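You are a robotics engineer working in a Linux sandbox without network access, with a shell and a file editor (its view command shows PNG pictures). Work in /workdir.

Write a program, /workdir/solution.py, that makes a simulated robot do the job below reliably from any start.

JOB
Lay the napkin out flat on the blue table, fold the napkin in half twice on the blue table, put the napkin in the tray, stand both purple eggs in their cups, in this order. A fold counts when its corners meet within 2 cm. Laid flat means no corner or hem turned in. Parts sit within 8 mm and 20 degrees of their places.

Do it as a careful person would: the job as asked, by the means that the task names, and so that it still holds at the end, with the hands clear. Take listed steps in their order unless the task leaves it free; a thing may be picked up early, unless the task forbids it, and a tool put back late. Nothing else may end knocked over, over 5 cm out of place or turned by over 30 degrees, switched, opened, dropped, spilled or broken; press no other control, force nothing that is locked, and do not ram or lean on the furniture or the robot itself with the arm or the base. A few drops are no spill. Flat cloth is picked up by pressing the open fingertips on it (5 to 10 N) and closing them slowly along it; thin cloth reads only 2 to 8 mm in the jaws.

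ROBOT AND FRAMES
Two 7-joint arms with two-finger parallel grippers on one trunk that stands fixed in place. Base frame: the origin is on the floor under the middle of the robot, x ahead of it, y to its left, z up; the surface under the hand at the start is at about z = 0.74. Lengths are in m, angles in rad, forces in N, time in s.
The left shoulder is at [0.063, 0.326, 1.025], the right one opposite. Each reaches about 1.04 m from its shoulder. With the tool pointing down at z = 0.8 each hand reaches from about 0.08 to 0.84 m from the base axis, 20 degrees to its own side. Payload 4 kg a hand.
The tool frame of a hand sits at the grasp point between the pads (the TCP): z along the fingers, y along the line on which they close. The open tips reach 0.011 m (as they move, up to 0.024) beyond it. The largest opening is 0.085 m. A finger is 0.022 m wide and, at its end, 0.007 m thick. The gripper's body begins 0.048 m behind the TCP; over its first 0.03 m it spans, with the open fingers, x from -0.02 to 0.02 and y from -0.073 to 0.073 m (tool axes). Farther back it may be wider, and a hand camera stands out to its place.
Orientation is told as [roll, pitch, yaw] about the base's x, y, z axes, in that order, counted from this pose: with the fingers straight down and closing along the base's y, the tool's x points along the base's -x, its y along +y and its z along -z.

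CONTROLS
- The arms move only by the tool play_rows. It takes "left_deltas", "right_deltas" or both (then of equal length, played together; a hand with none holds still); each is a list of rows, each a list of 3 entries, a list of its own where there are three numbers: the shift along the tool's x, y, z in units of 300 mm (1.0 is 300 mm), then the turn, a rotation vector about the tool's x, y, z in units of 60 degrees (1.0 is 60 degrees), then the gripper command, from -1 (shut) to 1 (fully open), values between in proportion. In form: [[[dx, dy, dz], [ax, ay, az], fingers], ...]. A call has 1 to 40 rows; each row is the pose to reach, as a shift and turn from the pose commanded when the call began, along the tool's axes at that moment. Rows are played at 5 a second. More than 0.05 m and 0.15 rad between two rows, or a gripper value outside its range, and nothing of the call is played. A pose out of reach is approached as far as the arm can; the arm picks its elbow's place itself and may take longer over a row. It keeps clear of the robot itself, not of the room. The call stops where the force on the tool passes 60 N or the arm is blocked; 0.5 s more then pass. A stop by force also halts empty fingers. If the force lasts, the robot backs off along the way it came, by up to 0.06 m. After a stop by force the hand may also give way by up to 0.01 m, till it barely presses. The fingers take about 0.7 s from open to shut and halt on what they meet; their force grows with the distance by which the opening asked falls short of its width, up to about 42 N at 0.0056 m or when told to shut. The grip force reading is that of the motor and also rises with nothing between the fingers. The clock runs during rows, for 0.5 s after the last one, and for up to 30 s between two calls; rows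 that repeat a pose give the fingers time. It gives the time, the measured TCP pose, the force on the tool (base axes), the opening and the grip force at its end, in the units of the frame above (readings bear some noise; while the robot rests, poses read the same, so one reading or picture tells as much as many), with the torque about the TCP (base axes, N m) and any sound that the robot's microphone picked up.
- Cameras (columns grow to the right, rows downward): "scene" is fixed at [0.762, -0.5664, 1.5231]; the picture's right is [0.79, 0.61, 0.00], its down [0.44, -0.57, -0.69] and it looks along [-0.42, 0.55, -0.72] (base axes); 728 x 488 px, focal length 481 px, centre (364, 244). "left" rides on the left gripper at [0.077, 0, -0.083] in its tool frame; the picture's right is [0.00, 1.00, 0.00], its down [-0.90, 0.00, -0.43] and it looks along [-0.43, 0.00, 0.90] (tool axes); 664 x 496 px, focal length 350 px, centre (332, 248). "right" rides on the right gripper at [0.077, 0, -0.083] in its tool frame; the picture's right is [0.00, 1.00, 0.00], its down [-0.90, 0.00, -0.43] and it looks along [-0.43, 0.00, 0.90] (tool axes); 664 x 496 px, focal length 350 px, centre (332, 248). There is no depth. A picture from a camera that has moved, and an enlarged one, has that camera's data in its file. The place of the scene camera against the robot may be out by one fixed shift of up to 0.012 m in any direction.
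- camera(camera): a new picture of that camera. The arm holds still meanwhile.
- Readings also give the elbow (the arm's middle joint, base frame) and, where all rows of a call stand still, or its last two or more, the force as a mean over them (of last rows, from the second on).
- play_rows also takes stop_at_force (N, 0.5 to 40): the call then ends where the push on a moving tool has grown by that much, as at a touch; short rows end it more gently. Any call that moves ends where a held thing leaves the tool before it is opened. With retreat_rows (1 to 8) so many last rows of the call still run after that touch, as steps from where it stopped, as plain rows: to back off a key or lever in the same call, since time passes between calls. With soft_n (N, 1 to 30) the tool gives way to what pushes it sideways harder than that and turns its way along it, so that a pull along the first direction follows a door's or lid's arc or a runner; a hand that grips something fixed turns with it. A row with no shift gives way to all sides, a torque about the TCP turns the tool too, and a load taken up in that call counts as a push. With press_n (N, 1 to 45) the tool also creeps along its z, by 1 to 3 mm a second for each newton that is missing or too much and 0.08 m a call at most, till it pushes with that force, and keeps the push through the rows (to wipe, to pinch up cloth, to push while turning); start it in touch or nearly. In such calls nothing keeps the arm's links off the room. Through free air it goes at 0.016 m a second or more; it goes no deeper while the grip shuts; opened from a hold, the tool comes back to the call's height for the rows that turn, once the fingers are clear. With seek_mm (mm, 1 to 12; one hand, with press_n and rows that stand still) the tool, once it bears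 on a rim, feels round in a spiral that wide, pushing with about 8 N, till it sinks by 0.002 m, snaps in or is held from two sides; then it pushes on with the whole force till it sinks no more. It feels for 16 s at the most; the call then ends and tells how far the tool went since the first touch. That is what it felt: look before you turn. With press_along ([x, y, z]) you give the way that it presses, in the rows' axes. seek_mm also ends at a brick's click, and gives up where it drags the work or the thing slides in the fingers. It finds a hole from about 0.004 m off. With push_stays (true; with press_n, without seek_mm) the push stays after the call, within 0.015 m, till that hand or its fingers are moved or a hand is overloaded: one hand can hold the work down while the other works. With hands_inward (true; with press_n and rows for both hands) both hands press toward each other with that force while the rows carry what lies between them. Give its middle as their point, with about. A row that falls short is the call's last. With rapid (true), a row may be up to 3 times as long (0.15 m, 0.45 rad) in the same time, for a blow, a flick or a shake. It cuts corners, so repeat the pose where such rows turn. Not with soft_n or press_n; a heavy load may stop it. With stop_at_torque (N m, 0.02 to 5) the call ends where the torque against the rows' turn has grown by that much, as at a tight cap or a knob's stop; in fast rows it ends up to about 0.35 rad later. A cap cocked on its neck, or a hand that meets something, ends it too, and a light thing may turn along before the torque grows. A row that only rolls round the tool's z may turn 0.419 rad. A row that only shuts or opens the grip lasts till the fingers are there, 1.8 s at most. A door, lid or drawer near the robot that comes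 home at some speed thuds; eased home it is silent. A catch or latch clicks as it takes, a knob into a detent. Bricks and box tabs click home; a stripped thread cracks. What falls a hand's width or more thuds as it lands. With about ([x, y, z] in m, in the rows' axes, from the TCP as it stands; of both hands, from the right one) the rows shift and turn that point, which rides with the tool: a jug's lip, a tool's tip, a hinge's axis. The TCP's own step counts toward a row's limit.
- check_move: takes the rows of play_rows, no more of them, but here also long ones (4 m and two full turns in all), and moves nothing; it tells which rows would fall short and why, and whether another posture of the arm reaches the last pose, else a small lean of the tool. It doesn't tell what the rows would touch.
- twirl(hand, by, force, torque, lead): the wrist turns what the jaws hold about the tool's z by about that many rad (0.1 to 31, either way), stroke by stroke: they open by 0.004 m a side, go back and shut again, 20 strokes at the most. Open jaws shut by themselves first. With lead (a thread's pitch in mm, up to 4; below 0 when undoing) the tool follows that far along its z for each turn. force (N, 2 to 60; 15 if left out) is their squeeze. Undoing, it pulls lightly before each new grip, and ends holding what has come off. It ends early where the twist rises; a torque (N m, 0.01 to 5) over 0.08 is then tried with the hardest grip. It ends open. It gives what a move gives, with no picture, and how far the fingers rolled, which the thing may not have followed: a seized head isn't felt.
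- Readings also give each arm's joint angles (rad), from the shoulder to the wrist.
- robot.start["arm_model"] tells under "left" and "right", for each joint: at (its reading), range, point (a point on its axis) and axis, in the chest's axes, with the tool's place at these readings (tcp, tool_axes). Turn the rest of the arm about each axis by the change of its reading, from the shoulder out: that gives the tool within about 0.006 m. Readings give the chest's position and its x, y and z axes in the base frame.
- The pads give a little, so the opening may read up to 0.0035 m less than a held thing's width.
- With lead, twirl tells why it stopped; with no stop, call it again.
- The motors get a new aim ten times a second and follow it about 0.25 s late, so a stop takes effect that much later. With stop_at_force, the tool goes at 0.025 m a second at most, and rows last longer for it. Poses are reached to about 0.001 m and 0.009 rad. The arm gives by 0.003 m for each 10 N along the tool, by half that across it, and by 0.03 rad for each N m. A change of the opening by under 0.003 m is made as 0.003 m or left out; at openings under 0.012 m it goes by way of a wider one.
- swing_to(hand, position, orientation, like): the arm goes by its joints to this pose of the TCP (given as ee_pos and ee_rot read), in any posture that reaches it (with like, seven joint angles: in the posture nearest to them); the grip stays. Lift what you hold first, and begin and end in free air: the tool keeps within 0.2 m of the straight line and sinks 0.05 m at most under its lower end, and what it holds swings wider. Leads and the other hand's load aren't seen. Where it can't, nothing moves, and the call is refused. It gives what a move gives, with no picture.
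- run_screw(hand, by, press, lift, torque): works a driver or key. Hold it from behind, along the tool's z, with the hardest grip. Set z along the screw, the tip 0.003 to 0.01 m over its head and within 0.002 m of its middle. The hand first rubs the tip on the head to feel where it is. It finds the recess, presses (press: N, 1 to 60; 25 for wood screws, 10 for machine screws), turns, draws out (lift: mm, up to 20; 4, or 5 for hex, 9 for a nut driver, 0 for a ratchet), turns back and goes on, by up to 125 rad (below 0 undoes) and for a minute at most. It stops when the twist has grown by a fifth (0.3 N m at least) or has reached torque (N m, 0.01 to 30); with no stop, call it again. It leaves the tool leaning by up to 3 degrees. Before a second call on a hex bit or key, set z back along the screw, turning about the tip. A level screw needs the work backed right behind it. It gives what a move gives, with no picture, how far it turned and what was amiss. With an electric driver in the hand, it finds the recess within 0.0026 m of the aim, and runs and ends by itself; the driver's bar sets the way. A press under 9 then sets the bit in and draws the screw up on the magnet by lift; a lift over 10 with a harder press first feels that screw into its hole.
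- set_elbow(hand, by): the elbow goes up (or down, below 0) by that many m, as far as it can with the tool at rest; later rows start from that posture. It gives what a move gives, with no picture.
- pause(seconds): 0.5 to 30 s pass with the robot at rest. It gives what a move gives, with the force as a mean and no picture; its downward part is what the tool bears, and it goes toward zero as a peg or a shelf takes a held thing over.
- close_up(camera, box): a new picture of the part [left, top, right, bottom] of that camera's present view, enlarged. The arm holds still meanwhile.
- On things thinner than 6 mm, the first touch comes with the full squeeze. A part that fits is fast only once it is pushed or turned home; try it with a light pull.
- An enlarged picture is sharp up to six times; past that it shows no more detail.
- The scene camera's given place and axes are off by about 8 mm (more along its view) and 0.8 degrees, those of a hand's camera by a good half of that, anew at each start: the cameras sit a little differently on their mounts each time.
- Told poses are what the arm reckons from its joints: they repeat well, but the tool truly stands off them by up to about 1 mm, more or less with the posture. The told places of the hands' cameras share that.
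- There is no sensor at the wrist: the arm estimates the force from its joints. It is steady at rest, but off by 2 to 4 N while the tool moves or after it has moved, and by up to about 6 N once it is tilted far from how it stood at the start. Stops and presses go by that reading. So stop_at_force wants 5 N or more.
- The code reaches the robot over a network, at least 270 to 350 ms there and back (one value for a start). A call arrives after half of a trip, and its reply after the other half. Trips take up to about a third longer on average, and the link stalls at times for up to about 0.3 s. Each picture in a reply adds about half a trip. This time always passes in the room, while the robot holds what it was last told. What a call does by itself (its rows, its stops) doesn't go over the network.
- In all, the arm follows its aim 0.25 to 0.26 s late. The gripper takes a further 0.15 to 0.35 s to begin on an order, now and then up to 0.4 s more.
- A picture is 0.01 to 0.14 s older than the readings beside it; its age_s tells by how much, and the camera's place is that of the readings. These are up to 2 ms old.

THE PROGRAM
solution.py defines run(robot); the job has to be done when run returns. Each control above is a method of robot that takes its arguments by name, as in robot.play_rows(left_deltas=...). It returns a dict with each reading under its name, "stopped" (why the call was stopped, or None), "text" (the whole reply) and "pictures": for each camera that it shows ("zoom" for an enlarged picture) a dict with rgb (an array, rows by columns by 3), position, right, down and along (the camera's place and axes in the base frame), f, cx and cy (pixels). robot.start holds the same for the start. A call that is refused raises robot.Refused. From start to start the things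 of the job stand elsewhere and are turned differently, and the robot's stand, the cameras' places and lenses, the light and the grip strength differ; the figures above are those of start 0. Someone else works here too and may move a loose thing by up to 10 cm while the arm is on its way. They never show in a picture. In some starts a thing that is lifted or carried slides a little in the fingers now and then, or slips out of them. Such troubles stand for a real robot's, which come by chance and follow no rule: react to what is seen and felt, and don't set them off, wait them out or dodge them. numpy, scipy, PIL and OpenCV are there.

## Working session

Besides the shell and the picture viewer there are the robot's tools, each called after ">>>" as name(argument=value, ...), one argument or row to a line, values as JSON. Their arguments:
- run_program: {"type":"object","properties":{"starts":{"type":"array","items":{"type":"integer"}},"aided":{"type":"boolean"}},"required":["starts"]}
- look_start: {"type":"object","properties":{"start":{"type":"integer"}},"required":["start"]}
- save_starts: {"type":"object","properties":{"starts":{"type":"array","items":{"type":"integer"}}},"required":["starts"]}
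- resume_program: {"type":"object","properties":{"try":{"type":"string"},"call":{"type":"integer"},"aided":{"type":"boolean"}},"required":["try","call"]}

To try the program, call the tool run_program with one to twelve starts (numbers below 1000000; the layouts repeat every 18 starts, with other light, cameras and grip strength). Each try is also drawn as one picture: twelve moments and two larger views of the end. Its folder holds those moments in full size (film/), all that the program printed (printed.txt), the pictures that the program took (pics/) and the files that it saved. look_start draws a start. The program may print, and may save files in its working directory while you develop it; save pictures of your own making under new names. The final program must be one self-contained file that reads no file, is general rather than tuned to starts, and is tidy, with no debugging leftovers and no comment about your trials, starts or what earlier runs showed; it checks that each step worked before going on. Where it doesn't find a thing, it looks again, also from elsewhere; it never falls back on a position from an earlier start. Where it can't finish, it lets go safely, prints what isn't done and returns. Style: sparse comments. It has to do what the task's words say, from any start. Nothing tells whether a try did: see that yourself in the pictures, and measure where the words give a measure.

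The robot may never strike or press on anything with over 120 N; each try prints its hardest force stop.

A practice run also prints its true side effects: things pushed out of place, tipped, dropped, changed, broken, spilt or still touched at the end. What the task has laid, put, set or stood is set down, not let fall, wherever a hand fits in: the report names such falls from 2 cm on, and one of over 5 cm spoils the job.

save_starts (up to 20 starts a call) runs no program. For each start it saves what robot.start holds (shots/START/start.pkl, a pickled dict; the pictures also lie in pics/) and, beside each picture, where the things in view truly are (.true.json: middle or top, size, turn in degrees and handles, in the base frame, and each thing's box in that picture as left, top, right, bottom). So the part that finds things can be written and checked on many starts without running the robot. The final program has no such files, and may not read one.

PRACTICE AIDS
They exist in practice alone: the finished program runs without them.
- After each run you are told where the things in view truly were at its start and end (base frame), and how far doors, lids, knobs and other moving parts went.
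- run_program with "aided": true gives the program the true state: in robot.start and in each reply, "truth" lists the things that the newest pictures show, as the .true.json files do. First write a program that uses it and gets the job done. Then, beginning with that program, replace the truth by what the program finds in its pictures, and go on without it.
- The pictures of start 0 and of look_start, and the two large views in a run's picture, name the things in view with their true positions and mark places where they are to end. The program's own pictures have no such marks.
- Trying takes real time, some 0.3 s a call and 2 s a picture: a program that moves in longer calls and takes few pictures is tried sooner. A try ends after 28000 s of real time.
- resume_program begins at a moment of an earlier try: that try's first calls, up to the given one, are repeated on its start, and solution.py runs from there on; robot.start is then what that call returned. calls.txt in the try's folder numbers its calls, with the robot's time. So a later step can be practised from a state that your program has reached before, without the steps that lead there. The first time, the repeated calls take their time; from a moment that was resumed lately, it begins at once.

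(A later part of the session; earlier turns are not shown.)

View /workdir/w/m.png

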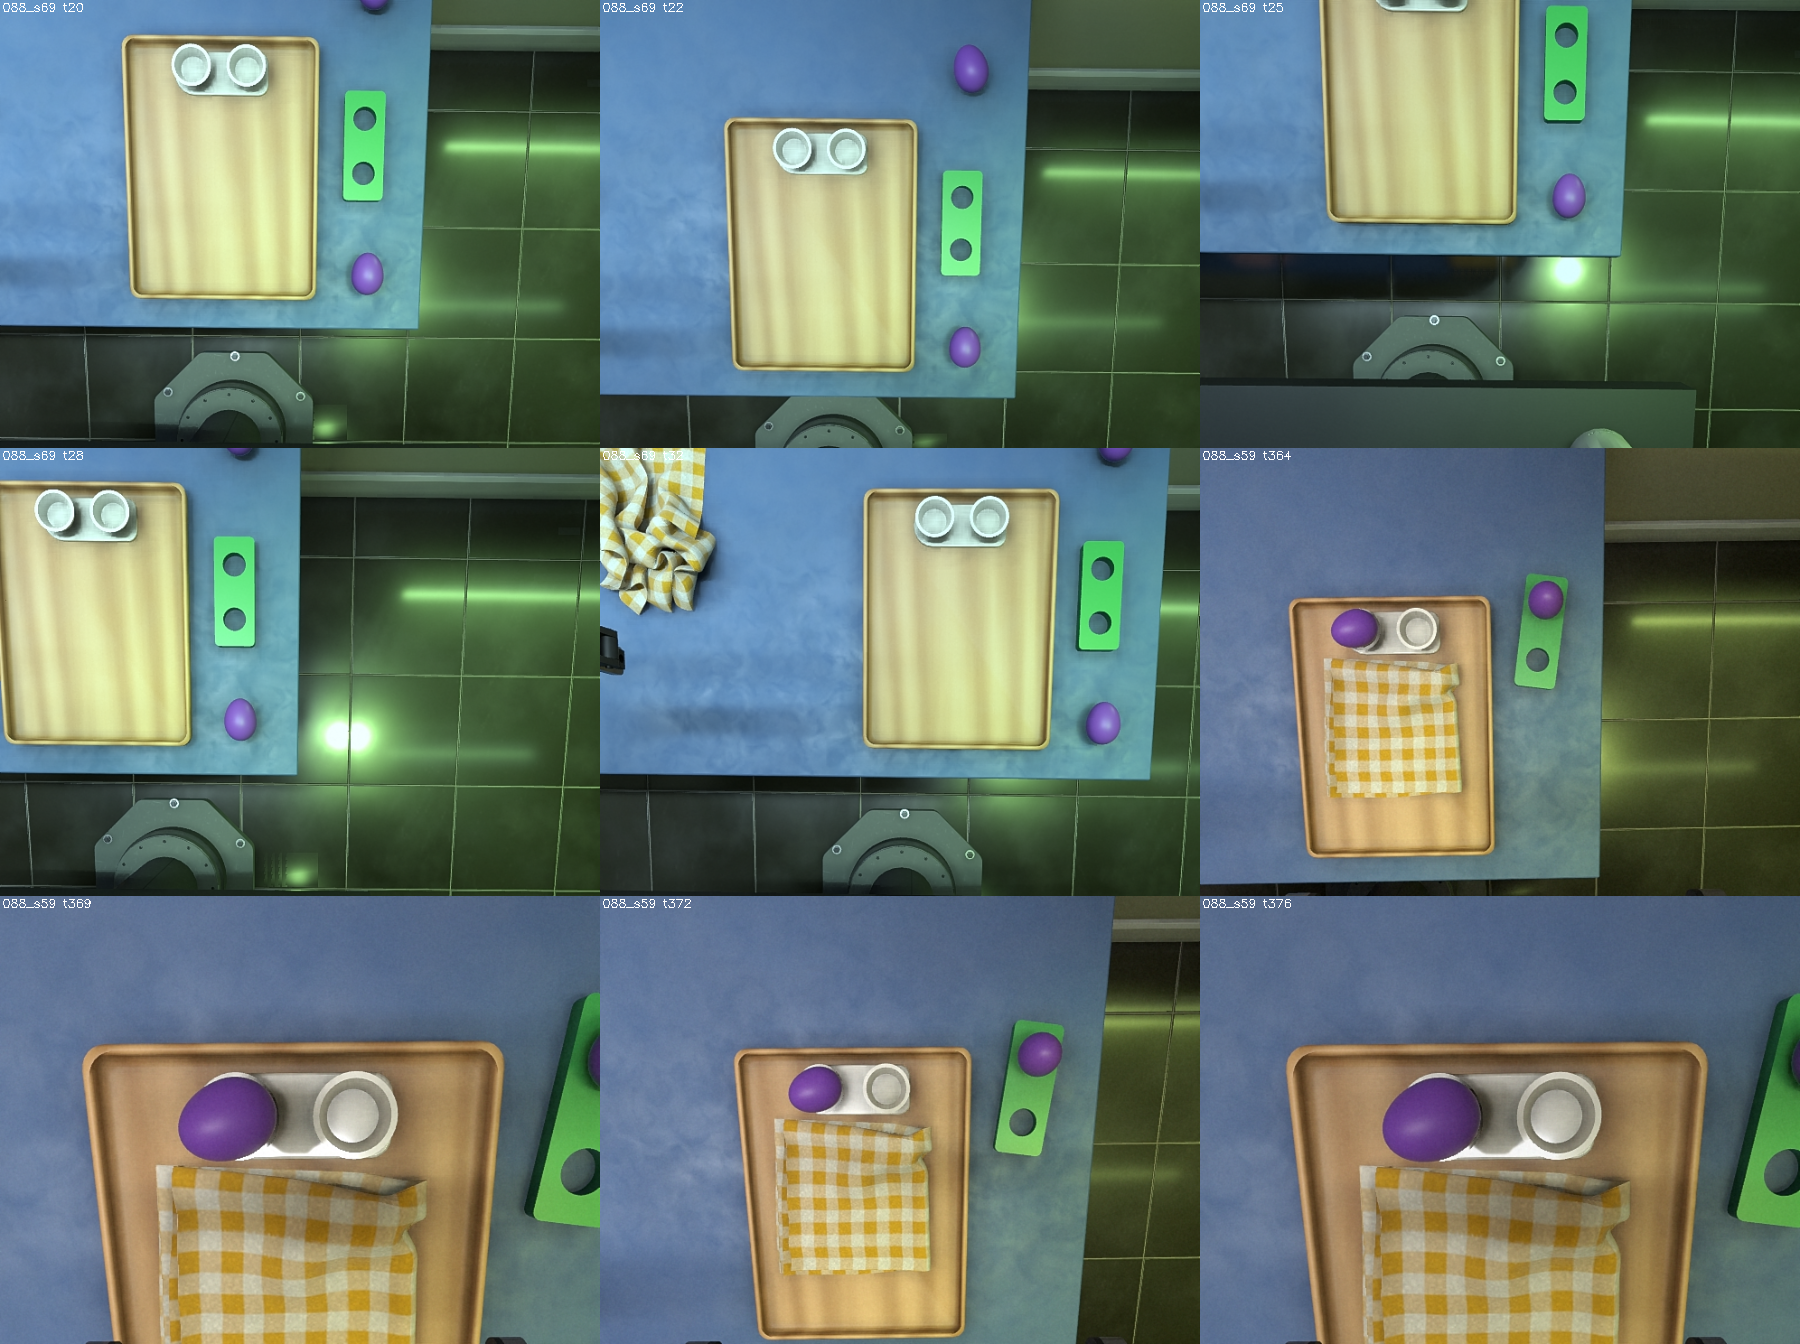

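```bash
cd /workdir/dev; ls; wc -l core.py vis.py egg.py job.py job2.py fin.py; cat build.sh; cat m13.py
```

```text
base.py
build.sh
cal30.py
chain.py
clear.py
clear2.py
core.py
core_v68.py
crop.py
cy.py
dbg.py
dv.py
e1.py
e10.py
e11.py
e12.py
e13.py
e14.py
e15.py
e16.py
e17.py
e18.py
e19.py
e2.py
e20.py
e21.py
e22.py
e23.py
e24.py
e25.py
e26.py
e27.py
e28.py
e29.py
e3.py
e30.py
e31.py
e32.py
e33.py
e34.py
e35.py
e4.py
e5.py
e6.py
e7.py
e8.py
e9.py
egg.py
egg_old.py
el.sh
f2.sh
fin.py
fl.sh
fo.sh
fp.sh
fq.sh
head.py
ids.py
job.py
job2.py
job2_052.py
job2_old.py
job2_v53.py
job2_v57.py
job2_v68.py
job2_v70.py
job2_v82.py
job2_v83.py
job2_v86.py
job_021.py
job_045.py
job_047.py
job_052.py
job_old.py
job_v53.py
job_v57.py
job_v68.py
job_v70.py
job_v72.py
job_v75.py
job_v76.py
job_v77.py
job_v78.py
job_v79.py
job_v80.py
job_v81.py
job_v82.py
job_v83.py
job_v86.py
last.sh
lg.sh
log.txt
m1.py
m10.py
m11.py
m12.py
m13.py
m2.py
m3.py
m4.py
m5.py
m6.py
m7.py
m8.py
m9.py
mk.py
mkcal.py
mkres.py
mock.py
mont.py
pl.py
pts.py
rb.sh
sm.sh
stack.py
stag.txt
strip.py
strip_pics.py
t1.py
t10.py
t11.py
t12.py
t13.py
t14.py
t15.py
t16.py
t17.py
t18.py
t19.py
t2.py
t20.py
t21.py
t22.py
t23.py
t24.py
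t25.py
t26.py
t27.py
t28.py
t3.py
t30.py
t31.py
t32.py
t33.py
t34.py
t35.py
t36.py
t37.py
t38.py
t39.py
t4.py
t40.py
t41.py
t42.py
t43.py
t44.py
t45.py
t46.py
t47.py
t48.py
t49.py
t5.py
t50.py
t51.py
t52.py
t53.py
t6.py
t7.py
t8.py
t9.py
tail.py
times.py
tops.py
undef.py
util.py
vis.py
vis0.py
vis_052.py
vis_v68.py
vis_v70.py
vis_v82.py
vis_v83.py
vis_v86.py
x.py
  266 core.py
  359 vis.py
   64 egg.py
  575 job.py
  220 job2.py
   26 fin.py
 1510 total
#!/bin/bash
cd /workdir/dev; cat core.py vis.py egg.py job.py job2.py fin.py ids.py times.py cal30.py dbg.py $1 > ../solution.py; python -m pyflakes ../solution.py 2>/dev/null; python -c "import ast;ast.parse(open('../solution.py').read())"
python undef.py ../solution.py


def main(robot):
    global PATIENCE
    PATIENCE = 950
    real_run(robot)
```

```bash
cd /workdir/dev; cat egg.py
```

```text
EGG_OPEN, EGG_SHUT = 0.062, 0.038
# The hand as boxes: spans along the tool's x and y, and back from the fingertips.
HAND_BOXES = (((-0.011, 0.011), (0.031, 0.039), (0.003, 0.04)), ((-0.014, 0.014), (0.031, 0.06), (0.04, 0.07)),
              ((-0.02, 0.02), (0.0, 0.07), (0.072, 0.11)), ((-0.054, 0.1), (0.0, 0.02), (0.1, 0.14)),
              ((-0.046, 0.1), (0.0, 0.046), (0.14, 0.18)), ((-0.046, 0.046), (0.0, 0.046), (0.18, 0.38)))
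HAND_POINTS = np.array([(x, s * y, -z) for box in HAND_BOXES for s in (1, -1)
                        for x, y, z in itertools.product(*(np.linspace(a, b, 2 + int((b - a) / 0.014)) for a, b in box))])


class Relief:
    """The heights of what stands on the table, from points on its tops, with sloping flanks for a margin."""

    def __init__(self, tops, res=0.002):
        self.res, self.lo, self.size = res, tops.min(0)[:2] - 0.03, ((np.ptp(tops, axis=0)[:2] + 0.06) / res).astype(int)
        heights = np.full(self.size, TABLE)
        np.maximum.at(heights, self.cells(tops), tops[:, 2])
        self.heights = ndimage.grey_dilation(heights, structure=-5 * res * np.maximum(np.hypot(*np.mgrid[-8:9, -8:9]) - 1.5, 0))

    def cells(self, points):
        return tuple(np.clip(np.rint((points[:, :2] - self.lo) / self.res).astype(int), 0, self.size - 1).T)

    def gap(self, points):
        return (points[:, 2] - self.heights[self.cells(points)]).min()


def ease(p, relief):
    """How well the right hand can take this pose, by its reach, its wrist's bend and twist and its room; below zero it cannot."""
    arm, rot = p.wrist - SHOULDER["right"], p.rot
    reach = np.linalg.norm(arm)
    if not 0.29 < reach < REACH:
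        return -9
    dip = math.acos((reach ** 2 + FOREARM ** 2 - UPPER_ARM ** 2) / (2 * reach * FOREARM))
    x, y, z = Rot.from_rotvec(dip * v3(perp(unit(arm[:2])))).apply(arm / reach) @ rot
    bend, twist, gap = math.acos(z), math.atan2(y, x), relief.gap(p.tip + HAND_POINTS @ rot.T)
    if not (0.45 < bend < 1.9 and abs(twist) < 2.45 and gap > 0.001):
        return -9
    return (3 + 50 * min(gap, 0.012) - 2 * abs(reach - 0.55) - 0.5 * (bend - 1.25) ** 2 - 0.1 * twist ** 2
            - 0.6 * p.lean @ p.lean - abs(rot[2, 1]))


def egg_grips(egg, pitch, width, level=0.25):
    """Poses that close across the egg's axis, with the fingers at that angle to it."""
    side = unit(np.cross(UP, egg.axis) + (0, 1e-6, 0))
    frame = np.stack([np.cross(side, egg.axis), side, egg.axis], 1)
    for rot in frame @ Rot.from_euler("ZY", [(angle(w), pitch) for w in WAYS]).as_matrix() @ FLIP:
        if rot[2, 2] < -0.66 and abs(rot[2, 1]) < level:
            p = pose_of(egg.middle + 0.008 * rot[:, 2], rot, width)
            yield p.but(yaw=fit_yaw("right", p.tip, p.yaw, 0, 2 * PI))


def ways_to_cup(egg, cup, relief):
    """Pairs of a grip and a pose at the cup, each with its worth; a lying egg may be left aslant there, to be taken anew."""
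    goals = [(0, Egg(v3(cup, SEAT), UP))]
    if egg.axis[2] < 0.5:
        goals += [(2 * tilt, Egg(v3(cup + 0.003 * way, SEAT - 0.001), v3(way * math.sin(tilt), math.cos(tilt))))
                  for tilt in (0.8, 1.05) for way in WAYS[::2]]
    for pitch in np.arange(-7, 8) * PI / 12:
        grips = [(ease(p, relief), p) for p in egg_grips(egg, pitch, EGG_OPEN)]
        ends = [(ease(p, relief) - cost, p) for cost, goal in goals for p in egg_grips(goal, pitch, EGG_SHUT, 0.01)] if grips else []
        for (a, grip), (b, end) in itertools.product(grips, ends):
            if min(a, b) > -5:
                yield a + b - 0.1 * abs(end.yaw - grip.yaw), grip, end
```

```bash
cd /workdir/dev; cat vis.py
```

```text
def project(pic, pts):
    d = np.asarray(pts, float) - pic["position"]
    w = np.maximum(d @ pic["along"], 1e-6)
    return np.stack([d @ pic["right"] / w * pic["f"] + pic["cx"] - 0.5,
                     d @ pic["down"] / w * pic["f"] + pic["cy"] - 0.5], -1)


def onto(pic, uv, z):
    u, v = (np.asarray(uv, float) + 0.5 - [pic["cx"], pic["cy"]]).T / pic["f"]
    ray = np.multiply.outer(u, pic["right"]) + np.multiply.outer(v, pic["down"]) + pic["along"]
    return pic["position"][:2] + ray[..., :2] * (z - pic["position"][2]) / ray[..., 2:]


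def corrected(pic, mount):
    told = np.stack([pic["right"], pic["down"], pic["along"]], 1)
    right, down, along = (told @ Rot.from_rotvec(mount[:3]).as_matrix()).T
    return dict(pic, position=pic["position"] + told @ mount[3:], right=right, down=down, along=along)


class Plan:
    """A hand camera's picture laid onto a level plane; rows run along x, columns along y."""

    def __init__(self, pic, lo, hi, z, res=0.001):
        self.lo, self.res = np.array(lo, float), res
        self.grid = np.stack(np.meshgrid(np.arange(lo[0], hi[0], res), np.arange(lo[1], hi[1], res), indexing="ij"), -1)
        u, v = project(pic, np.insert(self.grid, 2, z, -1)).astype(np.float32).transpose(2, 0, 1)
        self.rgb = cv2.remap(pic["rgb"], u, v, cv2.INTER_LINEAR).astype(np.float32)
        rows, cols = pic["rgb"].shape[:2]
        fingers = np.interp(abs(u - pic["cx"]) / pic["f"], *FINGERS) if pic.get("open", True) else 0.05
        self.seen = (u > 0) & (v > 0) & (u < cols - 1) & (v < rows - 1) & ((v - pic["cy"]) / pic["f"] < fingers)
        r, _, b = cv2.GaussianBlur(self.rgb, (0, 0), 0.7).transpose(2, 0, 1)
        self.warm = (r - b) / (r + b + 8)

    def xy(self, rc):
        return self.lo + np.asarray(rc, float) * self.res

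    def at(self, img, xy):
        return ndimage.map_coordinates(img, np.moveaxis((xy - self.lo) / self.res, -1, 0), np.float32, order=1)

    def disc(self, across):
        n = int(across / self.res) | 1
        return cv2.getStructuringElement(cv2.MORPH_ELLIPSE, (n, n))

    def opened(self, mask, across):
        return cv2.morphologyEx(mask.astype(np.uint8), cv2.MORPH_OPEN, self.disc(across)) > 0

    def blobs(self, mask, least):
        n, labels, stats, _ = cv2.connectedComponentsWithStats(mask.astype(np.uint8))
        return [labels == i for i in sorted(range(1, n), key=lambda i: -stats[i, 4]) if stats[i, 4] * self.res ** 2 > least]


def find_tray(pic):
    """Middle of the tray and the direction of its long side."""
    plan = Plan(pic, (0.1, -0.6), (0.9, 0.3), RIM, 0.002)
    wood = plan.seen & (plan.warm > 0.15) & (plan.rgb[..., 0] > 0.95 * plan.rgb[..., 1])
    pieces = plan.blobs(plan.opened(wood, 0.03), 0.001)
    for n in range(1, len(pieces) + 1):
        box = cv2.boxPoints(cv2.minAreaRect(plan.grid[np.any(pieces[:n], 0)].astype(np.float32))).astype(float)
        short, long = sorted((box[1] - box[0], box[2] - box[1]), key=np.linalg.norm)
        if dist([np.linalg.norm(long), np.linalg.norm(short)], TRAY) < 0.02:
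            return box.mean(0), unit(long) * np.sign(long[0])
    return None


def find_edge(pic, tray):
    """How far ahead the blue table begins, beside the tray; None if that is not in the picture."""
    plan = Plan(pic, tray + (-0.4, 0.14), tray + (0, 0.3), TABLE)
    r, _, b = plan.rgb.transpose(2, 0, 1)
    first = int(np.median(plan.opened(plan.seen & (b > 1.2 * r) & (b > 0.55 * np.median(b[-100:])), 0.015).argmax(0)))
    return plan.xy((first, 0))[0] if first > 3 and plan.seen[first - 3].mean() > 0.5 else None


def find_rims(pic, near, within):
    """Middles of what look like cups' rims, the plainest first."""
    plan = Plan(pic, near - within - 0.07, near + within + 0.07, CUP_TOP)
    blue = np.log(cv2.GaussianBlur(plan.rgb[..., 2], (0, 0), 0.8) + 10)

    def ring(way, r):
        return np.roll(blue, tuple(np.rint(-way * r / plan.res).astype(int)), (0, 1))

    def exact(middle):
        radii = CUP_R + np.arange(-0.003, 0.003, 0.0001)
        ridge = sum(w * plan.at(blue, middle + WAYS[:, None] * (radii + d)[:, None]) for w, d in ((2, 0), (-1, 0.003), (-1, -0.003)))
        rim = middle + WAYS * radii[ridge.argmax(1), None]
        return optimize.least_squares(lambda c: np.linalg.norm(rim - c[:2], axis=1) - c[2], [*middle, CUP_R],
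                                      loss="soft_l1", f_scale=0.0003).x[:2]

    score = sum(np.clip(ring(w, CUP_R) - np.maximum(ring(w, CUP_R - 0.004), ring(w, CUP_R + 0.004)), -0.05, 0.1) for w in WAYS) / 32
    score[cv2.erode(plan.seen.astype(np.uint8), plan.disc(0.056), borderValue=0) == 0] = 0
    peaks = np.argwhere((score == ndimage.maximum_filter(score, 15)) & (score > 0.015))
    return [exact(plan.xy(p)) for p in sorted(peaks, key=lambda p: -score[tuple(p)])[:6]]


def find_cups(pic, near, within, eggs=()):
    """Middles of the two cups, the left one first; a cup may be hidden under one of the eggs."""
    places = find_rims(pic, near, within) + [egg[:2] for egg in eggs]
    pairs = (np.array([p, q]) for i, p in enumerate(places) for q in places[:i] if abs(dist(p, q) - CUP_GAP) < 0.006)
    return next((pair[np.argsort(-pair[:, 1])] for pair in pairs), None)


def calibrate(views):
    """Mount errors of the hand cameras from views (hand, picture, the cups in it); also the cups and the misfit."""
    pixels = [project(pic, np.insert(cups, 2, CUP_TOP, 1)) for _, pic, cups in views]

    def misfit(x):
        mount, cups = dict(zip(HANDS, x[:12].reshape(2, 6))), x[12:].reshape(2, 2)
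        off = [onto(corrected(pic, mount[h]), uv, CUP_TOP) - cups for (h, pic, _), uv in zip(views, pixels)]
        return np.concatenate([np.ravel([(d.mean(0) / 0.001, (d[0] - d[1]) / 0.0004) for d in off]),
                               x[:12] / np.tile([0.015] * 3 + [0.008] * 3, 2)])

    fit = optimize.least_squares(misfit, np.r_[np.zeros(12), views[-1][2].ravel()], loss="soft_l1", x_scale=0.01)
    return dict(zip(HANDS, fit.x[:12].reshape(2, 6))), fit.x[12:].reshape(2, 2), abs(fit.fun[:-12]).max()


def fit_line(pts):
    middle = pts.mean(0)
    _, s, axes = np.linalg.svd(pts - middle, full_matrices=False)
    return middle, axes[0], s[1] / math.sqrt(len(pts))


def begun_at(frame, way):
    """The anticlockwise corners, beginning at the side that faces that way."""
    return np.roll(frame, -min(range(4), key=lambda i: perp(unit(frame[i - 3] - frame[i])) @ way), 0)


def square_of(mm, a, b):
    return np.mgrid[-mm:mm + 1, -mm:mm + 1].reshape(2, -1).T @ np.array([a, b]) / 1000


KINDS = ((0, 0), (0, 1), (1, 0), (1, 1))
Corner = namedtuple("Corner", "p a b kind match")


class Cloth:
    """The napkin's outline in a plan, anticlockwise, a point to the millimetre."""

    def __init__(self, plan, mask, known):
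        self.plan, self.mask = plan, mask
        self.area = mask.sum() * plan.res ** 2
        self.middle = plan.grid[mask].mean(0)
        line = max(cv2.findContours(mask.astype(np.uint8), cv2.RETR_EXTERNAL, cv2.CHAIN_APPROX_NONE)[0], key=len)
        line = ndimage.gaussian_filter1d(plan.xy(line[:, 0, ::-1]), 1.0, axis=0, mode="wrap")
        line = np.vstack([line, line[:1]])
        run = np.r_[0, np.cumsum(np.linalg.norm(np.diff(line, axis=0), axis=1))]
        line = np.stack([np.interp(np.arange(0, run[-1], 0.001), run, k) for k in line.T], -1)
        self.line = line if cross(line, np.roll(line, -1, 0)).sum() > 0 else line[::-1]
        self.true = plan.at(cv2.erode(known.astype(np.uint8), plan.disc(0.008), borderValue=0), self.line) > 0.99
        self.whole = self.true.mean() > 0.995

    def index(self, p):
        return int(np.linalg.norm(self.line - p, axis=1).argmin())

    def gap(self, p):
        return dist(self.line[self.index(p)], p)

    def edge(self, p):
        """The place on the outline nearest to p, and the way inward from it."""
        part = self.line.take(self.index(p) + np.arange(-13, 14), axis=0, mode="wrap")
        return part.mean(0), perp(unit(part[-8:].mean(0) - part[:8].mean(0)))

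    def weave(self, places, a, b, n, kinds=KINDS):
        """Where among the places n by n checks start best: how well, there, and which of the first two stripes are yellow."""
        g = (np.arange(3 * n) + 0.5) / 3
        v = self.plan.at(self.plan.warm, places[:, None, None] + CHECK * (g[:, None, None] * a + g[:, None] * b)).reshape(len(places), -1)
        v -= v.mean(1, keepdims=True)
        models = [np.array([0, 0.33, 1])[((g.astype(int) + i) % 2)[:, None] + (g.astype(int) + j) % 2].ravel() for i, j in kinds]
        match = v @ np.array([unit(m - m.mean()) for m in models]).T / (np.linalg.norm(v, axis=1, keepdims=True) + 1e-9)
        i, k = np.unravel_index(match.argmax(), match.shape)
        return float(match[i, k]), places[i], kinds[k]

    def kind(self):
        """Whether the outermost stripes of the flat napkin are yellow, at its right and at its far hem."""
        f = self.facing(FAR)
        a, b = unit(f[1] - f[0]), unit(f[3] - f[0])
        return self.weave(f.mean(0) + square_of(5, a, b), a, b, 6)[2]

    def landmark(self):
        """Four by four checks round the folded napkin's middle: how far from their start the middle is, and their kind."""
        f = self.facing(FAR)
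        a, b = unit(f[1] - f[0]), unit(f[3] - f[0])
        _, p, kind = self.weave(self.middle - 2 * CHECK * (a + b) + square_of(8, a, b), a, b, 4)
        return np.array([a, b]) @ (self.middle - p), kind

    def middle_by(self, landmark, near, way):
        """The napkin's middle and its turn from that way, by its landmark near the given place; None if it is not there."""
        (off, kind), found = landmark, []
        for turn in np.arange(-9, 10) * 0.05:
            a = perp(heading(angle(way) + turn))
            lead = off[0] * a + off[1] * perp(a)
            match, p, _ = self.weave(near - lead + square_of(13, a, perp(a)), a, perp(a), 4, [kind])
            found.append((match, turn, p + lead))
        match, turn, middle = max(found)
        log("  landmark", round(match, 2), round(turn, 2), np.rint(1000 * (middle - near)))  #D
        return (middle, turn) if match > 0.7 else None

    def top_corner(self, centre, a, b, kind):
        """Follows the top layer's checks from the napkin's centre out to its corner of that kind; also how well each step matched."""
        p, kinds, chain = centre + (2 * CHECK - 0.002) * (a + b), [kind, (1 - kind[0], 1 - kind[1])], []
        for k in range(8):
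            match, p, _ = self.weave(p + CHECK * (a + b) + square_of(3 if k else 14, a, b), a, b, 2, [kinds[k % 2]])
            chain.append(match)
        return p + 2 * CHECK * (a + b), chain

    def points(self):
        """The outline's pointed places, the likeliest true corners first."""
        c, n = self.line, len(self.line)
        a, b = np.roll(c, -14, 0) - c, np.roll(c, 14, 0) - c
        turn = np.arctan2(cross(a, b), (a * b).sum(1)) % (2 * PI)
        found = []
        for i in np.flatnonzero((turn == ndimage.minimum_filter1d(turn, 21, mode="wrap")) & (turn < 2.3)):
            sides = [(i + s * np.arange(3, 26)) % n for s in (1, -1)]
            (m, a, bend_a), (k, b, bend_b) = (fit_line(c[s]) for s in sides)
            a, b = a * np.sign(a @ (m - c[i])), b * np.sign(b @ (k - c[i]))
            if cross(a, b) > 0.5 and self.true[sides].all():
                p = m + a * cross(k - m, b) / cross(a, b)
                (small, _, kind), (large, _, same) = (max((self.weave(p[None], a * s, b * s, k) for s in (0.92, 1, 1.1)), key=lambda w: w[0]) for k in (2, 3))
                kind, same = sum(kind), sum(same)
                faults = 0.6 * max(abs(a @ b) - 0.2, 0) + 200 * max(bend_a, bend_b, 0.0006) - 0.12 + 60 * max(dist(p, c[i]) - 0.003, 0)
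                found.append(Corner(p, a, b, kind, 0.7 * small + 0.3 * large * (kind == same) - faults))
        return sorted(found, key=lambda k: -k.match)

    def frame(self):
        """The four corners of the outline's straight sides, anticlockwise."""
        box = cv2.boxPoints(cv2.minAreaRect(self.line.astype(np.float32))).astype(float)
        box = box if cross(box[1] - box[0], box[2] - box[1]) > 0 else box[::-1]
        sides = []
        for p, q in zip(box, np.roll(box, -1, 0)):
            along, depth = (self.line - p) @ unit(q - p), (self.line - p) @ perp(unit(q - p))
            part = self.line[(along > 0.03) & (along < dist(p, q) - 0.03) & (depth < 0.05)]
            part = part if len(part) > 20 else np.linspace(p, q)
            for _ in range(3):
                middle, way, _ = fit_line(part)
                part = part[(part - middle) @ perp(way) * np.sign(way @ (q - p)) < 0.005]
            sides.append((middle, way))
        return np.array([m + a * cross(k - m, b) / cross(a, b) for (m, a), (k, b) in zip(sides, sides[-1:] + sides)])

    def flat(self, share, side, blunt, dent):
        """Whether it shows that share of a square, with no shorter side, no blunter corner and no deeper dent."""
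        if self.area < share * SIDE ** 2:
            return False
        frame = self.frame()
        sides = np.roll(frame, -1, 0) - frame
        within = np.min([(self.line - p) @ perp(unit(s)) for p, s in zip(frame, sides)], 0)
        log("  square", float(self.area / SIDE ** 2), float(np.linalg.norm(sides, axis=1).min()), [round(1000 * self.gap(p)) for p in frame], float(within.max()))  #D
        return np.linalg.norm(sides, axis=1).min() > side and max(map(self.gap, frame)) < blunt and within.max() < dent

    def facing(self, way):
        return begun_at(self.frame(), way)

    def folds(self, crease):
        """How often it is folded in half, roughly, with the first crease facing that way; 0 if not so."""
        if not 0.2 < self.area / SIDE ** 2 < 0.56:
            return 0
        f = self.facing(crease)
        sides = np.linalg.norm(np.roll(f, -1, 0) - f, axis=1)
        count = 1 if sides[0] > 0.26 else 2
        return count * int(abs(sides * (count / 2, 1, count / 2, 1) - SIDE / 2).max() < 0.03 and perp(unit(f[0] - f[1])) @ crease > 0.9)

    def halved(self, kind):
        """Whether it is folded once, the crease on the far side, so that both pairs of corners meet."""
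        if self.folds(FAR) != 1:
            return False
        f, (i, j) = self.facing(FAR), kind
        middle = (f[0] + f[1]) / 2
        for end, corner, stripes in ((f[1], f[2], (1 - i, 1 - j)), (f[0], f[3], (i, 1 - j))):
            top, chain = self.top_corner(middle, unit(end - middle), unit(f[2] + f[3] - 2 * middle), stripes)
            log("  corner", round(1000 * dist(end, corner)), round(1000 * self.gap(corner)), round(min(chain), 2), np.rint(1000 * (top - corner)))  #D
            if min(chain) < 0.69 or dist(top, corner) > 0.0155 or self.gap(corner) > 0.013 or abs(dist(end, corner) - SIDE / 2) > 0.0165:
                return False
        return True

    def overhang(self, frame, kind):
        """How much more than half of the doubled napkin lies on top, by where the second crease runs through the checks."""
        a, b, widths = unit(frame[1] - frame[0]), unit(frame[3] - frame[0]), []
        for n in (5, 8):
            _, p, _ = self.weave(frame[0] + CHECK * (3 * a + n * b) + square_of(13, a, b), a, b, 3, [(kind[0], (kind[1] + n + 1) % 2)])
            line = p + 1.5 * CHECK * b - np.multiply.outer(np.arange(0, 0.08, 0.00025), a)
            widths.append(0.00025 * np.sum(self.plan.at(self.mask.astype(np.float32), line) > 0.5))
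        return np.mean(widths) - 3 * CHECK

    def quartered(self, kind):
        """Whether it is folded twice, the creases on the far and on the right side, so that all its corners meet."""
        if self.folds(FAR) != 2:
            return False
        f = self.facing(FAR)
        sides = np.linalg.norm(np.roll(f, -1, 0) - f, axis=1)
        top, chain = self.top_corner(f[0], unit(f[1] - f[0]), unit(f[2] + f[3] - f[0] - f[1]), kind)
        log("  corner", np.rint(sides * 1000), round(1000 * self.gap(f[2])), np.round(chain, 2), np.rint(1000 * (top - f[2])), round(1000 * self.overhang(f, kind), 1))  #D
        return (min(chain) > max(np.median(chain) - 0.08, 0.65) and dist(top, f[2]) < 0.0155 and self.gap(f[2]) < 0.0095
                and abs(sides - 0.182).max() < 0.012 and self.overhang(f, kind) < 0.0022)


def find_cloth(plan, known, near=None):
    """The checked cloth among the warm-coloured patches of the known part of the plan."""
    known = known & plan.seen
    if known.mean() < 0.1:
        return None
    table = np.percentile(plan.warm[known], 10)
    checks = abs(plan.warm - cv2.blur(plan.warm, plan.disc(0.03).shape)) > 0.08
    yellow = (plan.rgb[..., 1] > 1.4 * plan.rgb[..., 2]) & (plan.rgb[..., 0] > plan.rgb[..., 1])
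    blobs = plan.blobs(plan.opened(known & (plan.warm > table + 0.17), 0.003), 0.001)
    blobs = [b for b in blobs if checks[b].mean() > 0.2 and yellow[b].mean() > 0.08]
    if near is not None:
        blobs.sort(key=lambda b: np.linalg.norm(plan.grid[b] - near, axis=1).min())
    return Cloth(plan, ndimage.binary_fill_holes(blobs[0]), known) if blobs else None


def find_cloth_in_tray(pic, tray, way, hand=(0, 0)):
    """The napkin on the tray's floor, where its white and yellow checks differ from the wood, but for the part round the hand."""
    plan = Plan(pic, tray - 0.22, tray + 0.22, TRAY_FLOOR + 0.005)
    u, v = (plan.grid - tray) @ way, (plan.grid - tray) @ perp(way)
    floor = plan.seen & (abs(u) < TRAY[0] / 2 - 0.012) & (abs(v) < TRAY[1] / 2 - 0.012)
    yellow = plan.opened(floor & (plan.warm > np.median(plan.warm[floor]) + 0.15), 0.005)
    white = plan.opened(floor & (plan.warm < np.median(plan.warm[floor]) - 0.12), 0.005)
    white &= (u < 0.095) | (abs(v) > 0.07)
    checked = cv2.morphologyEx((yellow | white).astype(np.uint8), cv2.MORPH_CLOSE, np.ones((31, 31))) > 0
    blobs = plan.blobs(checked & (np.linalg.norm(plan.grid - hand, axis=2) > 0.06), 0.01)
    if not blobs:
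        return None
    hull = cv2.convexHull(cv2.findNonZero(blobs[0].astype(np.uint8)))
    return Cloth(plan, cv2.fillConvexPoly(np.zeros(floor.shape, np.uint8), hull, 1) > 0, floor)


Egg = namedtuple("Egg", "middle axis")


def find_eggs(pic, z=CUP_TOP):
    """For each egg its rough middle, taken to be that high, and its outline as the normals of planes that touch it."""
    r, g, b = cv2.GaussianBlur(pic["rgb"].astype(np.float32), (0, 0), 1.0).transpose(2, 0, 1)
    purple = cv2.morphologyEx((np.minimum(r, b) > 1.1 * g + 2).astype(np.uint8), cv2.MORPH_OPEN, np.ones((5, 5)))
    for line in cv2.findContours(purple, cv2.RETR_EXTERNAL, cv2.CHAIN_APPROX_NONE)[0]:
        extent = ((line[:, 0] + 0.5 - [pic["cx"], pic["cy"]]) @ WAYS.T).max(0) + 0.3
        normals = np.c_[WAYS, -extent / pic["f"]] @ np.array([pic["right"], pic["down"], pic["along"]])
        normals /= np.linalg.norm(normals, axis=1, keepdims=True)
        ray = np.linalg.lstsq(normals, np.full(len(WAYS), -0.023), rcond=None)[0]
        scale = (z - pic["position"][2]) / ray[2]
        if 0.7 < scale < 1.35:
            yield pic["position"] + ray * scale, normals[normals[:, 2] > -0.25]


def fit_egg(views, near):
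    """The egg, its axis toward the pointed end, that fits the views (camera's place, outline); None if none does."""
    if len(views) < 2:
        return None
    normals, offsets = np.vstack([n for _, n in views]), np.concatenate([n @ (eye - near) for eye, n in views])

    def misfit(x):
        u = normals @ unit(x[3:])
        bulge = np.sqrt(EGG_R ** 2 * (1 - u * u) + (EGG_L * u) ** 2) - EGG_POINT * u * (1 - u * u)
        return np.r_[normals @ x[:3] + 1000 * (bulge - offsets), np.linalg.norm(x[3:]) - 1]

    fits = [optimize.least_squares(misfit, [0, 0, 0, *axis], loss="soft_l1", f_scale=0.3)
            for axis in (UP, *map(v3, WAYS[::8]), *(unit(v3(way, 1)) for way in WAYS[4::8]))]
    best = min(fits, key=lambda fit: (fit.x[5] < -0.4, fit.cost))
    axis = unit(best.x[3:])
    log("  fit", len(views), near + best.x[:3] / 1000, axis, float(np.median(abs(best.fun))))  #D
    return Egg(near + best.x[:3] / 1000, axis) if np.median(abs(best.fun)) < 1 else None
```

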